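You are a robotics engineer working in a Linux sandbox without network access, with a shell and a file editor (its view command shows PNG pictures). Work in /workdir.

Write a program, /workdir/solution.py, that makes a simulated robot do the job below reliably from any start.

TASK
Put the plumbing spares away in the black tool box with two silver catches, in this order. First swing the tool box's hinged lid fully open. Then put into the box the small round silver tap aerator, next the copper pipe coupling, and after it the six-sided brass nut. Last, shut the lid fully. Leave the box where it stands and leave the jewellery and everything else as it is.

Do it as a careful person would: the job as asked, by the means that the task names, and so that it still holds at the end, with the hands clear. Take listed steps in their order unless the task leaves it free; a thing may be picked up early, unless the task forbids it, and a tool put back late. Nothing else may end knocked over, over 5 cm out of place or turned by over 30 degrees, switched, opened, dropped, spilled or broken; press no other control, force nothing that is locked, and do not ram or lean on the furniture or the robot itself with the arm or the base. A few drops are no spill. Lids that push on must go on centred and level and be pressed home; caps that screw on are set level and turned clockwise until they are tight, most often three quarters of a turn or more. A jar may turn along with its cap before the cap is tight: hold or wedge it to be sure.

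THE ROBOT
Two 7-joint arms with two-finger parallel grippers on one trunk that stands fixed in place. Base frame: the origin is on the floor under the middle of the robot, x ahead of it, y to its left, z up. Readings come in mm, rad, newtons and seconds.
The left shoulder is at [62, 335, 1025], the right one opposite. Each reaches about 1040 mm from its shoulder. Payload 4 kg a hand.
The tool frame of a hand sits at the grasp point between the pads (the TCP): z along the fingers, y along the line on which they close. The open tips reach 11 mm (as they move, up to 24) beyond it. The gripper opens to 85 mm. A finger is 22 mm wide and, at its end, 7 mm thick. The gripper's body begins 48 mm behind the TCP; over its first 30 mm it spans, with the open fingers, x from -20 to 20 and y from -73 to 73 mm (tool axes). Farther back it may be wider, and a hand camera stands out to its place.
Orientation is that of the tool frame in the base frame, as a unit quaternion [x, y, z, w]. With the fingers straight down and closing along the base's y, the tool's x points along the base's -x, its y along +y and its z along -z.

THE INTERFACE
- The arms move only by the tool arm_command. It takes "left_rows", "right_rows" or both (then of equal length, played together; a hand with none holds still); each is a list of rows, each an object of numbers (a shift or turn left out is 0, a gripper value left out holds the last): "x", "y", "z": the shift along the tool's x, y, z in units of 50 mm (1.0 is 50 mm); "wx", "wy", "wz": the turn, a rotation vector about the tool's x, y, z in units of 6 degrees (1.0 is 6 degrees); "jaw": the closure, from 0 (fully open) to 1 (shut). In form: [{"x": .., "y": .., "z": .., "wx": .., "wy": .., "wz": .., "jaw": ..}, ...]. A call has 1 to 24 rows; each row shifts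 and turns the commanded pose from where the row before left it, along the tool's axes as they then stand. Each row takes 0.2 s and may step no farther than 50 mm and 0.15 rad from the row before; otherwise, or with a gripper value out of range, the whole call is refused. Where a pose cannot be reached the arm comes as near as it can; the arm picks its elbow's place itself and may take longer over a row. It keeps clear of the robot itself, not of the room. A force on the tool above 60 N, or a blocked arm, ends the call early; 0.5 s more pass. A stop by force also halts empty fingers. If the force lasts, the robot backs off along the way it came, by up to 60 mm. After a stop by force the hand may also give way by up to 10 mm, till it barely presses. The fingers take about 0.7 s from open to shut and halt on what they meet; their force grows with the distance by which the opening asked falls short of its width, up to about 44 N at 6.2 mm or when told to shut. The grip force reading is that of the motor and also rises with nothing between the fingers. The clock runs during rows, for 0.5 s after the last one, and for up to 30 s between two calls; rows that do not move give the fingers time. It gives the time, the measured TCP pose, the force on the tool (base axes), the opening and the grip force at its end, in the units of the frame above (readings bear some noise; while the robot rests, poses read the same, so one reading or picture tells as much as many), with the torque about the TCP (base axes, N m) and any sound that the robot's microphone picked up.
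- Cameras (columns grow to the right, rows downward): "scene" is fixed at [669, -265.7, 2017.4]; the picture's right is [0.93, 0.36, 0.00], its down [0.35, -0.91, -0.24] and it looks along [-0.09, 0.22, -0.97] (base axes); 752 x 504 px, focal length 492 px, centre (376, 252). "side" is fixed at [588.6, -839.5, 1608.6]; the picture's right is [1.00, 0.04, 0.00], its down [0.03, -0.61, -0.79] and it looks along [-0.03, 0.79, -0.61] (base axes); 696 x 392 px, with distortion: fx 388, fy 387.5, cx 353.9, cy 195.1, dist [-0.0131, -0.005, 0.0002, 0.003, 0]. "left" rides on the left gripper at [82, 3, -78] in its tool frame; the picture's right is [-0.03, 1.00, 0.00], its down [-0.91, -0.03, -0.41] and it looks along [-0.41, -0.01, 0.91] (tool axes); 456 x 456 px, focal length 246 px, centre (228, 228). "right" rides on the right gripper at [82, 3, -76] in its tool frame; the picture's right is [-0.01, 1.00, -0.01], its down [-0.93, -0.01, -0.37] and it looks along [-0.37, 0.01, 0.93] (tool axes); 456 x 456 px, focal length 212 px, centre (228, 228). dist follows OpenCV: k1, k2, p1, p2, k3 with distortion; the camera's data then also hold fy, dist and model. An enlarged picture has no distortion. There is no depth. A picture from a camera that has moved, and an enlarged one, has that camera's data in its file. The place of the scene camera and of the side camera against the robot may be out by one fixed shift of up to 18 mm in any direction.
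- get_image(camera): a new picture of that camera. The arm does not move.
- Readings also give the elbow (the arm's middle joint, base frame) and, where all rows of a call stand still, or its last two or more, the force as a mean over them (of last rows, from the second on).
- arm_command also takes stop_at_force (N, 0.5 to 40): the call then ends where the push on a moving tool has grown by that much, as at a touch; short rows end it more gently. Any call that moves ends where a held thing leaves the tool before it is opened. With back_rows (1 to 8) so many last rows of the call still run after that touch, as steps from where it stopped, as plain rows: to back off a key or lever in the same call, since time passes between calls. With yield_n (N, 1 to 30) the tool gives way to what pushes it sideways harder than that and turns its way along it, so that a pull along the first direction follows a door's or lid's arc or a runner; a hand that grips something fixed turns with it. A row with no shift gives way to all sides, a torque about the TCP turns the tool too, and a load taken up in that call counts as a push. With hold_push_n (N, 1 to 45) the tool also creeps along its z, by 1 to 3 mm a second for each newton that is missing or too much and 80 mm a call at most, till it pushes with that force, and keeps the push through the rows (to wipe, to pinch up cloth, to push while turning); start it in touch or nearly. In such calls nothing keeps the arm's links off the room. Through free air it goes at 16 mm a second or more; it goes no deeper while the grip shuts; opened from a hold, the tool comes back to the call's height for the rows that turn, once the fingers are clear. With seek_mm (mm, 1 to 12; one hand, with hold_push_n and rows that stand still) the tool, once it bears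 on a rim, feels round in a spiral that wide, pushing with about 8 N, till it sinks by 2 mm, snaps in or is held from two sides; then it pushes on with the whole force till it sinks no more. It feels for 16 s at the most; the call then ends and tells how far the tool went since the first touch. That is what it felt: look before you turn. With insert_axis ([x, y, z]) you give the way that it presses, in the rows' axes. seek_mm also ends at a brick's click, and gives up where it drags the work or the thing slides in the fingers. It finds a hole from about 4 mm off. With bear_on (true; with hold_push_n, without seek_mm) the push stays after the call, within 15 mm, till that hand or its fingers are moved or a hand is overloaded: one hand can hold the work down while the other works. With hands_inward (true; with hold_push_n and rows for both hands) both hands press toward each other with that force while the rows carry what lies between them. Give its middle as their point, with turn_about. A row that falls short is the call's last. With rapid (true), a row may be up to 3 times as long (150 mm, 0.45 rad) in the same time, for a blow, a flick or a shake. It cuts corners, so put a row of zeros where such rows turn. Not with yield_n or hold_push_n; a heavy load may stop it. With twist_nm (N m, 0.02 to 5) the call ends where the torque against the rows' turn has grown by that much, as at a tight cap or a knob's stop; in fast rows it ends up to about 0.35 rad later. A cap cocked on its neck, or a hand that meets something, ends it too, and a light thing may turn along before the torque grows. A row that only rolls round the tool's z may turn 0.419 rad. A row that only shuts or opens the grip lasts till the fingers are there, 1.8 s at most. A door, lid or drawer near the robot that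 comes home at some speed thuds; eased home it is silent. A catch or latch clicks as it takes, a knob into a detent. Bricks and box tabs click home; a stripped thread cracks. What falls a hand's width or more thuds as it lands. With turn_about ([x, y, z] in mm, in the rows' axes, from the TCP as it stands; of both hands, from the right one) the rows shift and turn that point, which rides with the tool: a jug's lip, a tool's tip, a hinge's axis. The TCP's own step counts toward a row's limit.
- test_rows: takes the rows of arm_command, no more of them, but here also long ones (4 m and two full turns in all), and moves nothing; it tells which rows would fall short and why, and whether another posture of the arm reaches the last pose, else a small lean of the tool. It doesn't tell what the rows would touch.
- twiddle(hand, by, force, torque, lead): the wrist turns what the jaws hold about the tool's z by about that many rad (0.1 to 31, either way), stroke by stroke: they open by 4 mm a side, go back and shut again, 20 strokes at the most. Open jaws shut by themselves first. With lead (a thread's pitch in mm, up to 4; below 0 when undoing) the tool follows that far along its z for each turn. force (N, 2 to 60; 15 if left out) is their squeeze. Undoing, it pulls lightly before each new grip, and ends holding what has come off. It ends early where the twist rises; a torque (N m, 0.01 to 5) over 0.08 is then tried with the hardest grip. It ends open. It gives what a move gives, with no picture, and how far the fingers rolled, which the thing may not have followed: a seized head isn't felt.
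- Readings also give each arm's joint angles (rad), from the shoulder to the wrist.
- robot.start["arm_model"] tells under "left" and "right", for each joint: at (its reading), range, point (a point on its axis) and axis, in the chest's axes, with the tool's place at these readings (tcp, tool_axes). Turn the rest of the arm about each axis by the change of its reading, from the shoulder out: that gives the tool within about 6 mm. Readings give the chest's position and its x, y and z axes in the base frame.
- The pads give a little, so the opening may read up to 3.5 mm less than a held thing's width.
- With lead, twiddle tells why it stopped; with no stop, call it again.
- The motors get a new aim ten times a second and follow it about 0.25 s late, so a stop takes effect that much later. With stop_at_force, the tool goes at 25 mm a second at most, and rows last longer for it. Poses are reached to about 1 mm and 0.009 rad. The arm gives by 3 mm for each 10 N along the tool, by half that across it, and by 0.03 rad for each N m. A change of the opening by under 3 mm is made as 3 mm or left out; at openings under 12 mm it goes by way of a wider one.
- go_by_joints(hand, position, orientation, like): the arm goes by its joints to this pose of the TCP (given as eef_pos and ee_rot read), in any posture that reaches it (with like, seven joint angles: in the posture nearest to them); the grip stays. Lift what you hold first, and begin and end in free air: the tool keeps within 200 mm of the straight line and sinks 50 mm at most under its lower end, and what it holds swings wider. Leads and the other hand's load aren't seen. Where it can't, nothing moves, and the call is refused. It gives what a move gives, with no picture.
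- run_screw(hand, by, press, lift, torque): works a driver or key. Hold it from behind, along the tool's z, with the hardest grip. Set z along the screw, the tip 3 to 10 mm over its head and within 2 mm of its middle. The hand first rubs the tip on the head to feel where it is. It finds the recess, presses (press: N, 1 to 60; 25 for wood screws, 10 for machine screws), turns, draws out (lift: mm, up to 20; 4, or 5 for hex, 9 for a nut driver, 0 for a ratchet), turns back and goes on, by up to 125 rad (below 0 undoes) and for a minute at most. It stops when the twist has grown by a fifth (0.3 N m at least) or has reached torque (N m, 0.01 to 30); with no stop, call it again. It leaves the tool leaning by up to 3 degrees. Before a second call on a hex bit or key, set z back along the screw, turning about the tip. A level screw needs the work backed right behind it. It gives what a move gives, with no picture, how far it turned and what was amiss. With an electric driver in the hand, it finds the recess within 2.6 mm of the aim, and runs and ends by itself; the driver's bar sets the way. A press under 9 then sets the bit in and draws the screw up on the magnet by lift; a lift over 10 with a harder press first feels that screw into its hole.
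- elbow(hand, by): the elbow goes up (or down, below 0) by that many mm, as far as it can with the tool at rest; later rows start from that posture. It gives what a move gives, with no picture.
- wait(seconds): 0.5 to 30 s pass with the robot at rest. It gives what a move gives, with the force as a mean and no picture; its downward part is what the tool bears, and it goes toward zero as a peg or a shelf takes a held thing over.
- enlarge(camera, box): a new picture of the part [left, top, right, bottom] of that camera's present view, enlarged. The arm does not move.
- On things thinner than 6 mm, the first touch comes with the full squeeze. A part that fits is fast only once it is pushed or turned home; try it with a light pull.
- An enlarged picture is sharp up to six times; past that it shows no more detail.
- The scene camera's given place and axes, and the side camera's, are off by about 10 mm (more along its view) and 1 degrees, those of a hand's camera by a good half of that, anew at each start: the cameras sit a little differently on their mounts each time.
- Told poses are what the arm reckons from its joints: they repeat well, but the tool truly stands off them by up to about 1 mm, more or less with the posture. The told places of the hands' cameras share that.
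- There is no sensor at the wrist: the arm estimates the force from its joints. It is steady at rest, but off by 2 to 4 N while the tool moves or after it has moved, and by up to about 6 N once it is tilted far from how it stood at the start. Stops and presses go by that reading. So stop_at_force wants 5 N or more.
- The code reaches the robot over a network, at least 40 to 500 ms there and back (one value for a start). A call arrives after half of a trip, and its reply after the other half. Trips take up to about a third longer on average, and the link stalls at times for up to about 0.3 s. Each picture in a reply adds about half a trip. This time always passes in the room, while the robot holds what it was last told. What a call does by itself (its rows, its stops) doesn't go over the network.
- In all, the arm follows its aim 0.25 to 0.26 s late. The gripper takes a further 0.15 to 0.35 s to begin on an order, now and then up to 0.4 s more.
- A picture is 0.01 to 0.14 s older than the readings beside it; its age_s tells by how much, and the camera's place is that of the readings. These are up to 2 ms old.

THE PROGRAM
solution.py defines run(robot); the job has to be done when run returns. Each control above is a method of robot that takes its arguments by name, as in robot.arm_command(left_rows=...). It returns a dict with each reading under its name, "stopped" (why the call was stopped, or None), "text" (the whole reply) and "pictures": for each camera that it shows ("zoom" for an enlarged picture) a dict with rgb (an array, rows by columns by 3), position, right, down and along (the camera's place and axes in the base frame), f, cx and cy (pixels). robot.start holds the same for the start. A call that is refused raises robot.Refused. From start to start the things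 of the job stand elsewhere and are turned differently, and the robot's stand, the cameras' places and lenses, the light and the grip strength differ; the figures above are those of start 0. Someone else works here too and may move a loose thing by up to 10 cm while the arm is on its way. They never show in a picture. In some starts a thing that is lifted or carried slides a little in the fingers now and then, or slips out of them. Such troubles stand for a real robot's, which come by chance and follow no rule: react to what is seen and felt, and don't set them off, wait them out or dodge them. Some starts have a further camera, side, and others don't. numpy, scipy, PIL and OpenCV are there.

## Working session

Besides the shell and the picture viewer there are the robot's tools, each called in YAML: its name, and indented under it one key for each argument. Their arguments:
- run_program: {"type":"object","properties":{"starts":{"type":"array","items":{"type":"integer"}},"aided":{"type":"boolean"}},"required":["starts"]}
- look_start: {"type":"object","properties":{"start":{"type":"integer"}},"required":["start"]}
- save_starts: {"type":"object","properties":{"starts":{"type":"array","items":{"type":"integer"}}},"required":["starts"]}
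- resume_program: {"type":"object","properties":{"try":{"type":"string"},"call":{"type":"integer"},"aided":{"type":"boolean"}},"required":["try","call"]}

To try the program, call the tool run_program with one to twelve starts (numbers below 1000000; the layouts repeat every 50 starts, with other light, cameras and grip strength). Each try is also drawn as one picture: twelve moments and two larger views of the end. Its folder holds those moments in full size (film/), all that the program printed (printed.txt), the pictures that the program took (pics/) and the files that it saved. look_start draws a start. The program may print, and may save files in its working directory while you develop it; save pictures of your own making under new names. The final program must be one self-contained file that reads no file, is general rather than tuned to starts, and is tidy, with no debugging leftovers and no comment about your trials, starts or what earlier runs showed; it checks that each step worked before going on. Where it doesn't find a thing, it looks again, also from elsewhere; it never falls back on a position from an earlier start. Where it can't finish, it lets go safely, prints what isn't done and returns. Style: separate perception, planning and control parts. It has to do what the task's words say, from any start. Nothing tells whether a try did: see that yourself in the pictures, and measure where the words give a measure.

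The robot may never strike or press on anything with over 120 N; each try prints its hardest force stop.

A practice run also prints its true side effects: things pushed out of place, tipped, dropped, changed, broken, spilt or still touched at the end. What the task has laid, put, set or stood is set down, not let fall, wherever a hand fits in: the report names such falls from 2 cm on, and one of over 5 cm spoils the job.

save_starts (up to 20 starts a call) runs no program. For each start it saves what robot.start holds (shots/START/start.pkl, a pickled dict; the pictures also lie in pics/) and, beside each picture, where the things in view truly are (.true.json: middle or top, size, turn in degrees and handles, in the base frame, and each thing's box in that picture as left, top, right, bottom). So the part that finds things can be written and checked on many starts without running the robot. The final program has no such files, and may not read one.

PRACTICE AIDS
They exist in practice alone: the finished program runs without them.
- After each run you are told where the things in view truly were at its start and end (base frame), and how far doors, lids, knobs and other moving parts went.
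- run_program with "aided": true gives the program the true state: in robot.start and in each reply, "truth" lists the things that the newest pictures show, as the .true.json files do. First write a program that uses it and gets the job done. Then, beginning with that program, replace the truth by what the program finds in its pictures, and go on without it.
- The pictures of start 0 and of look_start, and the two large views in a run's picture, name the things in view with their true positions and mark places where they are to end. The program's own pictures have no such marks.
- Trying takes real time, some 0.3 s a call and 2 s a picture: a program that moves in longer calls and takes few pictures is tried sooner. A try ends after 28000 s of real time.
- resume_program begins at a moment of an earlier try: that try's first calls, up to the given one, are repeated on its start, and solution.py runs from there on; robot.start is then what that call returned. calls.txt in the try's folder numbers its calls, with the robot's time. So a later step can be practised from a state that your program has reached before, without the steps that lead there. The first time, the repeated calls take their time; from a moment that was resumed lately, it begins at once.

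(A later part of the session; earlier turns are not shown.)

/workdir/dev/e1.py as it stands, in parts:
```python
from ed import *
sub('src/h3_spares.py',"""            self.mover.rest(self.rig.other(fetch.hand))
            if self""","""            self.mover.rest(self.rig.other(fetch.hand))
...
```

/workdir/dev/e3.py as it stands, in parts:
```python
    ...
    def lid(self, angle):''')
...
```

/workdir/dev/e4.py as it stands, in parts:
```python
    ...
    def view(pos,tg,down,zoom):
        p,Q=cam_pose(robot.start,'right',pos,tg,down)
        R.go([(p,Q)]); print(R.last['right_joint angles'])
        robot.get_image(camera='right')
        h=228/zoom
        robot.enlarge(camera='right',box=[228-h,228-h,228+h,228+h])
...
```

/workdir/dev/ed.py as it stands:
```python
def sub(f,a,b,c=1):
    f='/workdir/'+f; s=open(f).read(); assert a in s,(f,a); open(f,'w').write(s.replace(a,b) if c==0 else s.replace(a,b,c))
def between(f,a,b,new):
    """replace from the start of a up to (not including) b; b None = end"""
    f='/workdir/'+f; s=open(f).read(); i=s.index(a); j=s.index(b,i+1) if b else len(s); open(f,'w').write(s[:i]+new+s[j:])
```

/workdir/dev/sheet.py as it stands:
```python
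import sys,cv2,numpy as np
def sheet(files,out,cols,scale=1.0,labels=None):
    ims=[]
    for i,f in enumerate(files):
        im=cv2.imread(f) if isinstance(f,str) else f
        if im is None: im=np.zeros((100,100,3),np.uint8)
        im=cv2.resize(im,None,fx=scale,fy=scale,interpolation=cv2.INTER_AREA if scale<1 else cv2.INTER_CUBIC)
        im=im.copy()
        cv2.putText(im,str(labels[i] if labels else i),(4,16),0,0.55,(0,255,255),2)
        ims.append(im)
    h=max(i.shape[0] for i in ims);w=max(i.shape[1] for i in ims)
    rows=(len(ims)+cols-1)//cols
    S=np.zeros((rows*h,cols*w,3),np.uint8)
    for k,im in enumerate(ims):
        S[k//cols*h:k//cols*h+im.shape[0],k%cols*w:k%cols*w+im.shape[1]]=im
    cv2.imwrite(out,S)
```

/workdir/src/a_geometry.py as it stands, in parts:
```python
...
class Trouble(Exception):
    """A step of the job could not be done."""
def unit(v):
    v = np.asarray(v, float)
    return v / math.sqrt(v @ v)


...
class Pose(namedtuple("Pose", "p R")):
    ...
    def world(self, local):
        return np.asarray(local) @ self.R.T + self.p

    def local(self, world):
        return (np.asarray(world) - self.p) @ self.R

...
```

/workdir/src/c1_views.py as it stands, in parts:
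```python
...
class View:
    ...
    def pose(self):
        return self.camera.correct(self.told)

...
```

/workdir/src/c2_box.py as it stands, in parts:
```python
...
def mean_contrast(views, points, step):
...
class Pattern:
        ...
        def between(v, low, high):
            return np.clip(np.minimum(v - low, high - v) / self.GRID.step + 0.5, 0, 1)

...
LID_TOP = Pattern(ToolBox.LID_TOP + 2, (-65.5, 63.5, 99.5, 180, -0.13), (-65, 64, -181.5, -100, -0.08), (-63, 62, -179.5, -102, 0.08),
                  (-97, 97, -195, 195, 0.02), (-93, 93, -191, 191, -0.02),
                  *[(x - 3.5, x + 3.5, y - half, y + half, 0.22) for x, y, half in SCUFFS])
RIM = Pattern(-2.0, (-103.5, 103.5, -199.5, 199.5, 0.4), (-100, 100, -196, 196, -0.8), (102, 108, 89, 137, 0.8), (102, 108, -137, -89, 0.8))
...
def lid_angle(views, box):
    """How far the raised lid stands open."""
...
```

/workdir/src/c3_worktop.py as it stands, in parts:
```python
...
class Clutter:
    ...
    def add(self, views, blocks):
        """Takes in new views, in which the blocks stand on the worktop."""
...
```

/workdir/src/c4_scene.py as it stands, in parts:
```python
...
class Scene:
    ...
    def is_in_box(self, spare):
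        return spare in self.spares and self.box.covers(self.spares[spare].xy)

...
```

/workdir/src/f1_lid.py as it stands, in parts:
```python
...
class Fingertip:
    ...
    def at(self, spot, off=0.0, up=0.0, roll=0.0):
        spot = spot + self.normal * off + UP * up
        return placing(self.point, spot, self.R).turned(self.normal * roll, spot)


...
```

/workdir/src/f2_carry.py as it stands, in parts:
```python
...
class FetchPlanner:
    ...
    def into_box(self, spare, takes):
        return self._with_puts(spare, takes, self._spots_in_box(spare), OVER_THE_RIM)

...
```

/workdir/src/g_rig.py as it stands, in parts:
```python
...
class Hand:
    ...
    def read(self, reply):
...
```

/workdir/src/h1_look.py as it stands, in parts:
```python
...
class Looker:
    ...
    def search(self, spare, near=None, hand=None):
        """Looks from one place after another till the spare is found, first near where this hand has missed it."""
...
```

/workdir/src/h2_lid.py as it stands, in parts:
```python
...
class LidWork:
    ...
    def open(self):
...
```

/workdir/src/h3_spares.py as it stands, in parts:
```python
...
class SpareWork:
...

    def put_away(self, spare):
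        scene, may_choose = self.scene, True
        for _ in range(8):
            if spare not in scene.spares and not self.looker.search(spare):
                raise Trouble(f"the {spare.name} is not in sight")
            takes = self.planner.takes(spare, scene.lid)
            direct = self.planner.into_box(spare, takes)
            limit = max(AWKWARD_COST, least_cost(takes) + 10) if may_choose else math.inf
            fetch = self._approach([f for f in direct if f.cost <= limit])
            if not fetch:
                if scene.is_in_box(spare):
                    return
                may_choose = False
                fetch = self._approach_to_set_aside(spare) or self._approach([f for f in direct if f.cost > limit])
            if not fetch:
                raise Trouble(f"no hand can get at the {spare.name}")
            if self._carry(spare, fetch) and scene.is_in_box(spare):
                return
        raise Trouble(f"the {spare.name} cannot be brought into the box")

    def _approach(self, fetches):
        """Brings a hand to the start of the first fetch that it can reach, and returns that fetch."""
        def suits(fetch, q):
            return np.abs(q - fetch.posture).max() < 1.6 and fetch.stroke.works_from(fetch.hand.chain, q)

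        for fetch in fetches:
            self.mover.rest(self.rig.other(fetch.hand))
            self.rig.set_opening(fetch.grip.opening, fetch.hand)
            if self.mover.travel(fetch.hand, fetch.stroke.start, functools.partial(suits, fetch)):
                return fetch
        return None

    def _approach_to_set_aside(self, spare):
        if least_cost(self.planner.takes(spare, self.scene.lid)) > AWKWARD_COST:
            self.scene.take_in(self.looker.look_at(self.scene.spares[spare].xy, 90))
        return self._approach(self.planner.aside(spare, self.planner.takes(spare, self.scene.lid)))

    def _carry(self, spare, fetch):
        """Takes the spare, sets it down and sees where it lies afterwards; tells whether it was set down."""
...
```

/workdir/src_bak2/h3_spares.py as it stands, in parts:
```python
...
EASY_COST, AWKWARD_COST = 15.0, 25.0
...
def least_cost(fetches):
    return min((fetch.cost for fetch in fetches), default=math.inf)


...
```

```bash
cd /workdir/dev && cat > e2.py <<'E'
from ed import *
between('src/c2_box.py',"def lid_angle","def observe_box",'''def lid_angle(views, box):
    """How far the raised lid stands open. A view counts the more, the more squarely it faces the lid."""
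    def fit(view, lid):
        facing = unit(lid.local(view.pose.p) - [box.MIDDLE, 0, 0])[2]
        pattern = LID_TOP if facing > 0 else RIM
        found, _ = mean_contrast([view], lid.world(pattern.GRID.at(max(pattern.height, 0)) + [box.MIDDLE, 0, 0]), pattern.GRID.step)
        return abs(facing) * cv2.matchTemplate(found, pattern.image[2:-2, 2:-2], cv2.TM_CCORR).max()

    return max(np.radians(np.arange(75, 111, 1.5)), key=lambda angle: sum(fit(view, box.lid(angle)) for view in views))


''')
E
python3 e2.py; cd ..; grep -c "no travel" runs/04[0-3]*/printed.txt | grep -v ":0"; cat runs/040_start76/printed.txt; sed -n 150,215p runs/043_start176/detail.txt | cut -c1-170
```

```text
runs/040_start115/printed.txt:161
runs/040_start53/printed.txt:2
runs/040_start73/printed.txt:2
runs/041_start157/printed.txt:1
runs/041_start159/printed.txt:1
runs/041_start166/printed.txt:1
runs/043_start176/printed.txt:5
runs/043_start215/printed.txt:1
ASIDE brass nut
carry brass nut left 21 48 27 47 11
box err [1.  1.6 0.2] 0.2 lid 0/2.4 moved 6
The spares are in the tool box and its lid is shut.
box err [-1.8  1.3 -0.2] 0.1 lid 104/105.0 moved 4
  t414 l [ 507   70 1238] f[0 0 0] w45.2 r [ 352 -641 1250] f[1 2 0] w0.0
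no travel tap aerator left [ 474. -277.  916.]
ASIDE tap aerator
  t431 l [ 385  614 1245] f[ 0  0 -1] w45.2 r [ 352 -641 1250] f[1 2 0] w0.0
  t433 l [ 352  640 1247] f[ 0  1 -1] w45.2 r [ 352 -641 1250] f[ 1  1 -1] w0.0
  t435 l [ 352  640 1247] f[ 0  1 -1] w45.2 r [ 352 -641 1250] f[ 2  1 -2] w45.2
  t438 l [ 352  641 1247] f[-1  1  0] w45.2 r [ 471 -312  918] f[ 0  1 -1] w45.2
carry tap aerator right 1 0  25 45 11
cand ator [27] [('0.97', [0.2, 1.5], '25x25')] 10.2
  t443 l [ 352  640 1247] f[0 1 0] w45.2 r [ 472 -313  843] f[1 2 1] w45.2
  t445 l [ 352  640 1247] f[0 1 0] w45.2 r [ 472 -313  843] f[1 2 1] w25.5
  t447 l [ 352  640 1247] f[0 1 0] w45.2 r [ 472 -313  918] f[ 1  2 -1] w25.5
take True 25.5
  t448 l [ 352  640 1247] f[0 1 0] w45.2 r [ 540 -220  920] f[-1  2  1] w25.5
  t450 l [ 352  640 1247] f[1 1 0] w45.2 r [ 540 -220  865] f[ 1  2 -2] w25.5
  t452 l [ 352  640 1247] f[1 1 0] w45.2 r [ 540 -220  845] f[ 0  3 -1] w25.5
  t454 l [ 352  640 1247] f[0 1 0] w45.2 r [ 541 -220  843] f[1 1 1] w25.5 stopped in row 4 (right hand): the force on the tool changed by as much as was asked; the comma
  t455 l [ 352  640 1247] f[0 1 0] w45.2 r [ 540 -220  843] f[1 1 0] w25.5 stopped in row 4 (right hand): the force on the tool changed by as much as was asked; the comma
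  t456 l [ 352  640 1247] f[0 1 0] w45.2 r [ 540 -220  843] f[1 1 0] w39.1
  t458 l [ 352  640 1247] f[0 1 0] w45.2 r [ 541 -221  920] f[ 2  2 -1] w39.1
put at floor -1.7
cand ator [28] [('1.07', [-0.5, 0.8], '25x25')] 10.2
  t469 l [ 352  640 1247] f[1 2 0] w45.2 r [ 350 -642 1248] f[1 3 0] w39.1
no travel tap aerator left [ 531. -206.  920.]
ASIDE tap aerator
  t482 l [ 352  640 1247] f[1 2 0] w45.2 r [ 351 -642 1248] f[0 3 0] w45.2
  t486 l [ 352  640 1247] f[-2  1 -1] w45.2 r [ 544 -218  920] f[0 2 0] w45.2
carry tap aerator right 1 0  25 45 11
cand ator [29] [('1.06', [-0.5, 0.8], '25x25')] 10.2
  t490 l [ 352  640 1247] f[-2  1  0] w45.2 r [ 544 -218  845] f[ 2  3 -1] w45.2
  t492 l [ 352  640 1247] f[-2  1 -1] w45.2 r [ 544 -218  845] f[1 3 0] w26.1
  t494 l [ 352  640 1247] f[-1  1 -1] w45.2 r [ 544 -218  920] f[ 1  1 -3] w26.1
take True 26.1
  t496 l [ 352  640 1247] f[-1  1  0] w45.2 r [ 700 -220  920] f[ 0  2 -1] w26.1
  t498 l [ 352  640 1247] f[-1  1  0] w45.2 r [ 700 -220  865] f[-1  0 -2] w26.1
  t500 l [ 352  640 1247] f[-1  1  0] w45.2 r [ 700 -220  845] f[2 2 3] w26.1
  t502 l [ 352  640 1247] f[-1  1  0] w45.2 r [ 700 -220  845] f[2 2 2] w26.1 stopped in row 4 (right hand): the force on the tool changed by as much as was asked; the co
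  t504 l [ 352  640 1247] f[-1  1  0] w45.2 r [ 700 -220  845] f[2 2 2] w40.3
  t505 l [ 352  640 1247] f[-1  1  0] w45.2 r [ 700 -220  920] f[0 3 0] w40.3
put at floor -0.0
cand ator [30] [('1.06', [-0.4, 1.0], '25x25')] 10.2
  t514 l [ 352  640 1247] f[-1  1  0] w45.2 r [ 700 -220  920] f[0 2 0] w45.5
  t515 l [ 352  640 1247] f[-1  1  0] w45.2 r [ 700 -219  920] f[0 3 0] w45.5
carry tap aerator right 1 0  25 45 11
cand ator [31] [('1.07', [-0.4, 1.0], '25x25')] 10.2
  t519 l [ 352  640 1247] f[-1  1  1] w45.2 r [ 700 -219  844] f[0 1 1] w45.5
  t521 l [ 352  640 1247] f[-1  2  0] w45.2 r [ 700 -219  846] f[1 5 1] w26.1
  t523 l [ 352  640 1247] f[-1  1  0] w45.2 r [ 700 -219  920] f[ 0  3 -4] w26.1
take True 26.1
no travel tap aerator right [ 617.   87. 1014.]
no travel tap aerator right [ 617.   87. 1014.]
no travel tap aerator right [ 618.   87. 1014.]
  t535 l [ 352  640 1247] f[-1  1  0] w45.2 r [ 623   59 1014] f[ 0  2 -1] w26.1
  t536 l [ 352  640 1247] f[-1  1  0] w45.2 r [ 623   59 1014] f[-2  2 -2] w26.1 right hand out of reach, approached as far as the arm can: row 1
  t538 l [ 352  640 1247] f[-1  1  0] w45.2 r [624  59 869] f[1 2 0] w26.1
  t541 l [ 352  640 1247] f[-1  1  0] w45.2 r [624  58 852] f[0 2 3] w26.1
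  t543 l [ 352  640 1247] f[-1  0  0] w45.2 r [624  58 850] f[ 1  2 -1] w26.1 stopped in row 5 (right hand): the force on the tool changed by as much as was asked; the co
  t545 l [ 352  640 1247] f[-1  1  0] w45.2 r [624  58 850] f[ 0  2 -1] w26.1 stopped in row 5 (right hand): the force on the tool changed by as much as was asked; the co
  t546 l [ 352  640 1247] f[-1  1  0] w45.2 r [624  58 850] f[ 0  2 -2] w40.3
  t549 l [ 352  640 1247] f[-1  0  0] w45.2 r [ 623   58 1014] f[-2  2 -2] w40.3
put at floor 5.1
cand ator [32] [('1.08', [-1.5, -0.1], '25x25')] 14.2
  t561 l [ 352  640 1247] f[-1  0  0] w45.2 r [ 623   58 1014] f[-1  3 -2] w59.7
  t565 l [ 352  640 1247] f[-1  0 -1] w45.2 r [ 614 -190  919] f[ 0  1 -1] w59.7
carry copper coupling right 8 12  39 59 10
```

```bash
cd /workdir/dev && cat > e3.py <<'E'
from ed import *
between('src/h3_spares.py',"    def put_away","    def _approach(",'''    def put_away(self, spare):
        """Brings the spare into the box, by way of a better place on the worktop if the straight way is awkward."""
        scene, was_set_down = self.scene, False
        for _ in range(10):
            if spare not in scene.spares and not self.looker.search(spare):
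                raise Trouble(f"the {spare.name} is not in sight")
            takes = self.planner.takes(spare, scene.lid)
            direct = self.planner.into_box(spare, takes)
            limit = math.inf if was_set_down else max(AWKWARD_COST, least_cost(takes) + 10)
            fetch = self._approach([f for f in direct if f.cost <= limit])
            if not fetch and scene.is_in_box(spare):
                return
            fetch = fetch or self._approach_to_set_aside(spare) or self._approach([f for f in direct if f.cost > limit])
            if not fetch:
                raise Trouble(f"no hand can get at the {spare.name}")
            was_set_down = self._carry(spare, fetch)
            if was_set_down and scene.is_in_box(spare):
                return
        raise Trouble(f"the {spare.name} cannot be brought into the box")

''')
E
python3 e3.py; cd ..; cat src/f1_lid.py; cat src/*.py > /tmp/all.py; python3 - <<'E'
import ast,re,collections
s=open('/tmp/all.py').read(); t=ast.parse(s)
names=set()
for n in ast.walk(t):
    if isinstance(n,(ast.FunctionDef,ast.ClassDef)): names.add(n.name)
    elif isinstance(n,ast.Name) and isinstance(n.ctx,ast.Store): names.add(n.id)
    elif isinstance(n,ast.Attribute) and isinstance(n.ctx,ast.Store): names.add(n.attr)
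    elif isinstance(n,ast.arg): names.add(n.arg)
used={n.id for n in ast.walk(t) if isinstance(n,ast.Name) and isinstance(n.ctx,ast.Load)}|{n.attr for n in ast.walk(t) if isinstance(n,ast.Attribute) and isinstance(n.ctx,ast.Load)}
print(names-used)
for f in ast.walk(t):
    if isinstance(f,ast.FunctionDef):
        st={n.id for n in ast.walk(f) if isinstance(n,ast.Name) and isinstance(n.ctx,ast.Store)}|{a.arg for a in f.args.args}
        ld={n.id for n in ast.walk(f) if isinstance(n,ast.Name) and isinstance(n.ctx,ast.Load)}
        if st-ld-{'_','self'}: print(f.name,st-ld)
print(collections.Counter(min(len(l)//10*10,160) for l in s.split('\n') if len(l)>120))
E
```

```text
# ----------------------------------------------------------------------------
# Planning: work on the lid
# ----------------------------------------------------------------------------


class Stroke(namedtuple("Stroke", "steps balls margin")):
    """Close work for one hand: poses, each with the room to keep clear of there (or None)."""

    @property
    def start(self):
        return self.steps[0][0]

    def works_from(self, chain, q):
        postures = chain.follow([pose for pose, _ in self.steps], q)
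        return postures is not None and all(
            room is None or room.clearance(chain.balls(posture, self.balls)) >= self.margin
            for posture, (_, room) in zip(postures, self.steps))

    def postures(self, chain):
        return [q for q in chain.postures(self.start) if self.works_from(chain, q)]

    def feasible(self, chain):
        return (all(chain.stretch(pose) < FULL_STRETCH for pose, _ in self.steps)
                and all(room is None or room.clearance(placed(self.balls, pose)) >= self.margin for pose, room in self.steps)
                and len(self.postures(chain)) > 0)


class Fingertip:
    """The shut fingers, pointing so that an edge or a corner of their tip meets the face with this normal."""

    def __init__(self, normal, pointing, skew=0.0):
        self.normal, self.square = normal, skew == 0
        self.R = axes_zx(pointing, UP) @ turn([skew, 0, 0])
        towards = np.sign(np.round(-normal @ self.R, 2))
        self.point = np.array([FINGER_HALF_WIDTH * towards[0], FINGER_THICKNESS * towards[1], tip_reach(0)])

    @classmethod
    def on_wall(cls, normal, dip, skew):
        return cls(normal, -normal * math.cos(dip) - UP * math.sin(dip), skew)

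    def at(self, spot, off=0.0, up=0.0, roll=0.0):
        spot = spot + self.normal * off + UP * up
        return placing(self.point, spot, self.R).turned(self.normal * roll, spot)


BLADE_ROLL = 0.35
BLADE_OPENING = 16.0
Blade = namedtuple("Blade", "tip spot rolls")


def wedge_strokes(chain, room, spot, normal, pries):
    """Ways to set the finger tips into the seam at this spot, each with the rolls that it allows, the best first."""
    balls = behind_the_fingers(0)
    choices = itertools.product((42, 47, 36, 52), range(-60, 61, 10))
    for dip, skew in sorted(choices, key=lambda c: abs(c[0] - 42) + 2 * abs(c[1])):
        tip = Fingertip.on_wall(normal, rad(dip), rad(skew))
        steps = [(tip.at(spot, 30, 30), room), (tip.at(spot, 8, 14), room), (tip.at(spot, 0, -6), room), (tip.at(spot, -28), None)]
        for rolls in ((1, -1), (1,), (-1,)) if tip.square and pries else ((),):
            more = [step for k in rolls for step in (
                (tip.at(spot, -28, 0, k * BLADE_ROLL), None), (tip.at(spot, 0, 0, k * BLADE_ROLL), room), (tip.at(spot), None))]
            stroke = Stroke(steps + more, balls, 3.0)
            if stroke.feasible(chain):
                yield stroke, Blade(tip, spot, rolls)
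                break


def seam_stations(box):
    """Pairs of opposite spots on the seam as {side: (spot, outward normal, whether the lid parts there)}."""
    def by_side(a, b):
        return dict(zip(SIDES, (a, b) if a[1] @ LEFT > 0 else (b, a)))

    near = -np.sign(box.along @ AHEAD)
    ends = [by_side(*[(box.pose.world([out, e * box.END, box.SEAM]), e * box.along, True) for e in (1, -1)])
            for out in (174, 150, 125, 100)]
    faces = [by_side((box.pose.world([box.FRONT, near * s, box.SEAM]), box.front, True),
                     (box.pose.world([box.REAR, near * s, box.SEAM]), -box.front, False)) for s in (65, 160)]
    return ends + faces if abs(box.along @ LEFT) > 0.7 else faces + ends


def lid_course(box, home, angles):
    """Pairs of (box, angle) for a swing in whose second half the box is guided to `home`."""
    return [(box.toward(home, ramp(angle, (angles[0] + angles[-1]) / 2, angles[-1])), angle) for angle in angles]


def lid_spot(box, angle, end, out):
    """A point on the lid's end wall, so far out from the hinge."""
    return box.lid(angle).world([out, end * (box.END - 3), 19])


def clamp_strokes(chain, room, course, end, out):
    """Ways for a finger tip on this end of the lid to go with it through a course of (box, angle), the best first."""
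    rooms = [room.plus(box.blocks(angle)) for box, angle in course]
    spots = [lid_spot(box, angle, end, out) for box, angle in course]
    choices = itertools.product(range(12, 60, 9), range(-60, 61, 10))
    for dip, skew in sorted(choices, key=lambda c: -math.cos(rad(c[0])) * math.cos(rad(c[1]))):
        tip = Fingertip.on_wall(end * course[0][0].along, rad(dip), rad(skew))
        steps = [(tip.at(spots[0], 30), rooms[0])]
        for spot, around in zip(spots, rooms):
            steps += [(tip.at(spot), around), (tip.at(spot, -18), None)]
        stroke = Stroke(steps + [(tip.at(spots[-1], 30), rooms[-1])], behind_the_fingers(0), 3.0)
        if stroke.feasible(chain):
            yield stroke, tip


HANDLE_OPENING = 42.0


def handle_strokes(chain, room, box, angles):
    """Ways to take the carrying handle and go with it through the angles; gives the grip in the lid's frame."""
    rooms = [room.plus(box.blocks(angle)).without("handle") for angle in angles]
    for lean, end in itertools.product((50, 42, 58, 34, 65, 25), (1, -1)):
        R = axes_zx(np.array([0, -end * math.sin(rad(lean)), -math.cos(rad(lean))]), UP)
        low_edge = (-FINGER_HALF_WIDTH, 0, tip_reach(box.HANDLE_WIDTH))
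        grip = placing(low_edge, np.array([box.MIDDLE, end * 35, box.LID_TOP + 3.5]), R)
        away = grip.shifted(UP * 45)
        steps = [(box.lid(angles[0]).then(away), rooms[0])]
        steps += [(box.lid(angle).then(grip), around) for angle, around in zip(angles, rooms)]
        stroke = Stroke(steps + [(box.lid(angles[-1]).then(away), rooms[-1])], behind_the_fingers(HANDLE_OPENING), 3.0)
        if stroke.feasible(chain):
            yield stroke, grip


def press_strokes(chain, room, spots):
    """Ways to press down on one of the spots with the shut fingers, the best first."""
    for dip, spot in itertools.product((85, 70, 55), sorted(spots, key=lambda p: norm(p - chain.shoulder))):
        outward = unit((spot - chain.shoulder) * [1, 1, 0])
        tip = Fingertip(UP, outward * math.cos(rad(dip)) - UP * math.sin(rad(dip)))
        stroke = Stroke([(tip.at(spot, 45), room), (tip.at(spot), room), (tip.at(spot, -25), None)], behind_the_fingers(0), 8.0)
        if stroke.feasible(chain):
            yield stroke, (tip, spot)


{'inverse', '__init__', '_'}
Counter({120: 41, 130: 29, 140: 10, 150: 2})
```

```bash
cd /workdir && grep -n "inverse" dev/x*.py dev/P.py; python3 -c "import black" 2>&1; python3 -c "import yapf" 2>&1 | tail -1; python3 -c "import autopep8" 2>&1 | tail -1; awk 'length>130 {print FILENAME":"FNR": "$0}' src/*.py | sed 's/^src\///'
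```

```text
Traceback (most recent call last):
  File "<string>", line 1, in <module>
    import black
ModuleNotFoundError: No module named 'black'
ModuleNotFoundError: No module named 'yapf'
ModuleNotFoundError: No module named 'autopep8'
b_things.py:32:         return block("box", self.pose, (self.REAR - margin, -self.END - margin, -self.HINGE_HEIGHT), (self.FRONT + margin, self.END + margin, 0))
b_things.py:50:                 block("handle", lid, (self.MIDDLE - grip, -self.HANDLE_END, top), (self.MIDDLE + grip, self.HANDLE_END, self.HANDLE_TOP))]
c1_views.py:141:     return np.array([k + (a - c) / (2 * (a - 2 * b + c)) for k, (a, b, c) in ((i, fit[i - 1:i + 2, j]), (j, fit[i, j - 1:j + 2]))])
c1_views.py:145:     """Corrects the cameras so that all views agree on the worktop's grain; returns its height, known as z within `doubt`, or None."""
c1_views.py:167:             x = optimize.least_squares(lambda x: np.r_[misfit(x, links) * weight * 0.6, (x[0] - z) / doubt, x[1:]], x, max_nfev=4).x
c2_box.py:50:         """The exact (x, y, yaw) near the guess, and how well the pattern fits there (about 0 to 1) if it is raised by a small angle."""
c2_box.py:68: LID_TOP = Pattern(ToolBox.LID_TOP + 2, (-65.5, 63.5, 99.5, 180, -0.13), (-65, 64, -181.5, -100, -0.08), (-63, 62, -179.5, -102, 0.08),
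c2_box.py:71: RIM = Pattern(-2.0, (-103.5, 103.5, -199.5, 199.5, 0.4), (-100, 100, -196, 196, -0.8), (102, 108, 89, 137, 0.8), (102, 108, -137, -89, 0.8))
c2_box.py:91:         found, _ = mean_contrast([view], lid.world(pattern.GRID.at(max(pattern.height, 0)) + [box.MIDDLE, 0, 0]), pattern.GRID.step)
c3_worktop.py:86:             passed = cv2.warpAffine(bare.astype(np.float32), np.array([[k, 0, j * (1 - k)], [0, k, i * (1 - k)]]), bare.shape[::-1])
c3_worktop.py:179:     edge = sum(np.tanh((tone_at(spoke * (diameter / 2 - 1.5)) - tone_at(spoke * (diameter / 2 + 2.5))) / 0.3) for spoke in spokes) / len(spokes)
c4_scene.py:29:         return Room([block("worktop", BASE, (WORK_AREA[0][0], -2000, 0), (1500, 2000, top)), TRUNK, OUT_OF_BOUNDS, *known], self.relief)
d_kin.py:38:     balls += [(0, 0, z, radius) for z, radius in ((-155, 42), (-180, 41), (-205, 38), (-230, 38), (-255, 40), (-280, 44), (-310, 47))]
d_kin.py:117:             q[4:] = math.atan2(s * W[1, 2], s * W[0, 2]), s * math.acos(np.clip(W[2, 2], -1, 1)), math.atan2(s * W[2, 1], -s * W[2, 0])
e_route.py:111:     return sum(((z - scene.worktop) / 400) ** 2 + 2 * (scene.clutter.inland(xy) < 0 and not scene.box.covers(xy)) for *xy, z in places)
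f1_lid.py:57:         steps = [(tip.at(spot, 30, 30), room), (tip.at(spot, 8, 14), room), (tip.at(spot, 0, -6), room), (tip.at(spot, -28), None)]
f2_carry.py:43:         return [(sighting.yaw + rad(a), sighting.length, sighting.length, angle_between(a, 0, period) / 7) for a in range(0, 360, step)]
f2_carry.py:78:             cost += 2 * (1 - facing) + 60 * max(stretch - 0.93, 0) + 2 * max(10 - fingers.min(), 0) + 0.4 * np.maximum([15, 35] - body, 0).sum()
f2_carry.py:171:         reach = {hand.chain: sum(any(put_strokes(hand.chain, room, grip, [spot], OVER_THE_RIM)) for spot in targets) for hand in self.hands}
f2_carry.py:178:             return min(cost_for(chain, spot) for chain in reach) + norm(spot[:2] - sighting.xy) / 80 + 6 * self.scene.clutter.brink(spot)
f2_carry.py:199:             puts = chain not in unable and list(itertools.islice(put_strokes(chain, room, fetch.grip, spots, height), PUT_CHOICES))
f2_carry.py:201:                 whole += [fetch._replace(cost=fetch.cost + 8 / len(puts), posture=q, puts=puts) for q in fetch.stroke.postures(chain)]
f2_carry.py:215:         router = Router(chain, np.vstack([hand_balls(fetch.grip.width), load]), room.giving(0), functools.partial(exposure, self.scene, load))
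f2_carry.py:218:             way = least > SAFE_EXPOSURE and router.route(fetch.posture, fetch.stroke.start, stroke.start, functools.partial(stroke.works_from, chain), tries)
f3_views.py:5: SURVEY = {"left": [((650, 540, 1200), (790, 280)), ((610, 430, 1300), (820, 460)), ((600, 210, 1330), (820, 170)), ((610, -50, 1290), (790, -200))],
f3_views.py:6:           "right": [((590, -400, 1270), (800, -400)), ((700, -380, 1240), (830, -60)), ((620, -170, 1300), (830, -100)), ((600, 60, 1310), (800, 200))]}
f3_views.py:11:     return [placing(CAMERA_PLACE, np.add(eye, shift), axes_zx(np.subtract([*target, COUNTER_HEIGHT], eye), UP)) for eye, target in SURVEY[side]]
g_rig.py:85:             paths[hand] = [Pose(hand.aim.p + (goal.p - hand.aim.p) * i / n, hand.aim.R @ turn(swing * i / n)) for i in range(1, n + 1)]
h1_look.py:109:             for hand in sorted(self.rig.hands.values(), key=lambda h: norm(h.chain.shoulder - target) + norm(h.pose.p - target) / 4):
h1_look.py:110:                 poses = list(itertools.islice(look_strokes(hand.chain, self.scene.room(), target, reach, [v.pose.p for v in views]), 4))
h1_look.py:121:         views = self._from_above([self.scene.box.centre], 380) + self.look_at(self.scene.box.centre, 200, ToolBox.HINGE_HEIGHT + ToolBox.HANDLE_TOP)
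h2_lid.py:26:         """Tells whether the blades have sunk in, as they do when the catch lets go. They feel for the seam from `grope` above it."""
h2_lid.py:117:             choices = {h: list(itertools.islice(wedge_strokes(h.chain, room.plus(box.blocks(0)), *station[h.side]), 4)) for h in self.hands}
h2_lid.py:118:             blades = any(blade.rolls for strokes in choices.values() for _, blade in strokes[:1]) and self._take_places(choices, 0)
h3_spares.py:16:                 fetch = spare in self.scene.spares and self.planner.is_in_the_lids_way(spare) and self._approach_to_set_aside(spare)
```

```bash
cd /workdir && awk 'length>120 && length<=130 {print FILENAME":"FNR": "$0}' src/*.py | sed 's/^src\///'
```

```text
c1_views.py:61:         self.told = Pose(np.array(picture["position"], float), axes_zx(picture["along"], np.array(picture["right"], float)))
c1_views.py:88:         return [int(v) for v in (*pixels.min(axis=0), *pixels.max(axis=0))] if np.ptp(pixels, axis=0).min() > 40 else None
c1_views.py:149:         poses = {view: view.camera.correct(view.told, x[1:].reshape(-1, 6)[cameras.index(view.camera)]) for view in views}
c2_box.py:67: SCUFFS = ((-83, 173.5, 5), (-66, 1.5, 6), (-27.5, 16, 7), (3, -114, 10), (-43.5, -184, 3), (70, 122, 12), (72, -76.5, 4.5))
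c2_box.py:80:     guesses = [pattern.search(views, worktop, grid, yaws)] + ([] if near is None else [np.array([*near.centre, near.yaw])])
c3_worktop.py:54:                 new.agreement, old.agreement = np.maximum(new.agreement, agreement), np.maximum(old.agreement, agreement)
c3_worktop.py:76:         off = tint - cv2.blur(tint * sure[..., None], (31, 31)) / (cv2.blur(sure.astype(np.float32), (31, 31))[..., None] + 1e-6)
c3_worktop.py:144:         return norm(self.xy - other.xy) < 10 and (self.is_round or angle_between(self.yaw, other.yaw, math.pi) < rad(12))
c3_worktop.py:194:             found.append(Sighting(grid.place(cell), floor, 0.0, diameter, diameter, (fit[tuple(cell)] - 0.5) / 0.45, view.pose.p))
c3_worktop.py:230:     length, width = np.ptp(aligned.real) + step / 2 - abs(flank.real), np.ptp(aligned.imag) + step / 2 - abs(flank.imag) / 2
c3_worktop.py:246:     merged = [g[0]._replace(xy=np.average([s.xy for s in g], axis=0, weights=[s.score for s in g]), score=sum(s.score for s in g))
c4_scene.py:35:         """Works out the cameras, the worktop, the box and the clutter from views of the whole worktop; tells whether it could."""
c4_scene.py:56:         self.clutter.leave_out([self.box.ground_plan(8), *(spare_block(*item, margin=10) for item in self.spares.items())])
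c4_scene.py:70:         for s in merge([s for view in views for s in sight(view, spare, grid, self.worktop, self.box.blocks(self.lid))]):
d_kin.py:111:         q[1] = math.atan2(norm(span[:2]), span[2]) - math.atan2(self.fore * math.sin(q[3]), self.upper + self.fore * bend)
d_kin.py:151:         links = [np.column_stack([np.linspace(points[a], points[b], len(radii) + 1)[1:], radii]) for a, b, radii in LINKS]
e_route.py:38:         return np.array([exact, 1000.0 if self.clutter is None else (self.clutter.distance(balls[:, :3]) - balls[:, 3]).min()])
e_route.py:65:             if postures and self.chain.is_upright(postures[-1]) and self._is_free([q] + postures) and accept(postures[-1]):
e_route.py:80:         legs = [np.linspace(a, b, 1 + math.ceil(norm(b - a) / 0.2), endpoint=False) for a, b in zip(postures, postures[1:])]
e_route.py:86:                  (0, 80), (80, 0), (80, 80), (0, 180), (180, 0), (180, 80), (80, 180), (180, 180), (0, 300), (300, 0), (300, 300)]
e_route.py:109:     """How much is risked if the load slips on this way: more the longer and higher it is, and most beyond the worktop's edge."""
f1_lid.py:24:                 and all(room is None or room.clearance(placed(self.balls, pose)) >= self.margin for pose, room in self.steps)
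f1_lid.py:60:                 (tip.at(spot, -28, 0, k * BLADE_ROLL), None), (tip.at(spot, 0, 0, k * BLADE_ROLL), room), (tip.at(spot), None))]
f1_lid.py:128:         stroke = Stroke([(tip.at(spot, 45), room), (tip.at(spot), room), (tip.at(spot, -25), None)], behind_the_fingers(0), 8.0)
f2_carry.py:11:     """A hand around a spare, whose centre lies `lift` above what it rests on. The hand comes and goes in the direction `out`."""
f2_carry.py:32:     return np.column_stack([heading(bearing, -tilt), heading(bearing - math.pi / 2), heading(bearing, math.pi / 2 - tilt)])
f2_carry.py:40:     """The bearings of the hand that suit the spare, each with the width that is gripped, the length along the pads and a cost."""
f2_carry.py:45:     return [(sighting.yaw + rad(k * 90 + skew), sizes[k % 2] + abs(skew) / 3, sizes[1 - k % 2], 6 * (k % 2) + (skew / 6) ** 2)
f2_carry.py:74:         facing, stretch = grip.pose.R[:, 1] @ heading(bearing_from(chain, grip.centre) - math.pi / 2), chain.stretch(grip.pose)
f2_carry.py:151:         return later > AWKWARD_COST and later > min(least_cost(self.takes(spare, self.scene.lid)) + 10, 2 * AWKWARD_COST)
f2_carry.py:159:                     strokes = take_strokes(hand.chain, self._room(lid), spare, self.scene.spares[spare], finely, self._drawback)
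f2_carry.py:175:             return next(take_strokes(chain, room, spare, there), [math.inf])[0] + 10 / reach[chain] if reach[chain] else math.inf
f2_carry.py:184:         """What speaks against a grip: that one like it has failed, or that it draws the spare toward the worktop's edge."""
f2_carry.py:186:         return 8 * (sum(map(grip.is_like, self.failed)) + max(brink(grip.centre + grip.out * STAND_OFF) - brink(grip.centre), 0))
f2_carry.py:208:                     puts = sorted(fetch.puts, key=lambda put: min(norm(q - fetch.posture) for q in put[0].postures(hand.chain)))
f2_carry.py:213:         """The fetch with the safest of these puts first and the risk of its way in the cost, or None if no way is found."""
f3_views.py:15:     """Poses that show the ground within `reach` of the target, from no place to avoid; those that show most come first."""
f3_views.py:23:             cost = 300 * shadow(screens, eye, patch, target[2]).mean() + abs(twist) / 5 + abs(tilt - 15) / 2 + distance / 10
f3_views.py:24:             choices += [(cost + lean / 2, placing(CAMERA_PLACE, eye, leaning(bearing, rad(tilt + lean)))) for lean in (12, 30)]
g_rig.py:72:                     self._row(hand, poses[min(i, len(poses) - 1)]) for i in range(first, min(count, first + ROWS_PER_CALL))]
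h1_look.py:49:         for is_tight, leg in itertools.groupby(zip(path, np.minimum(gaps[:-1], gaps[1:]) < 5), key=lambda step: step[1]):
h1_look.py:94:         """Tells whether the spare is near this place, as the hand's camera shows it or a search from elsewhere just has."""
h1_look.py:95:         seen = [s for s in self.scene.candidates(spare, [self.snap(hand.side)], xy) if s.score > 0.55 or norm(s.xy - xy) < 10]
h1_look.py:151:         windows = [whole.window(Grid(xy - reach, xy + reach + 1, reach).at(self.scene.worktop).reshape(-1, 3)) for xy in places]
h2_lid.py:128:         if not any(swing(room, angles) for room in self._rooms() for swing in (self._swing_between_hands, self._swing_by_handle)):
h2_lid.py:179:         for room, hand in itertools.product(self._rooms(), sorted(self.hands, key=lambda h: norm(h.chain.shoulder - front))):
h3_spares.py:77:         """Goes in from the stand-off, grips and comes back; tells whether the fingers hold something of the right width."""
```

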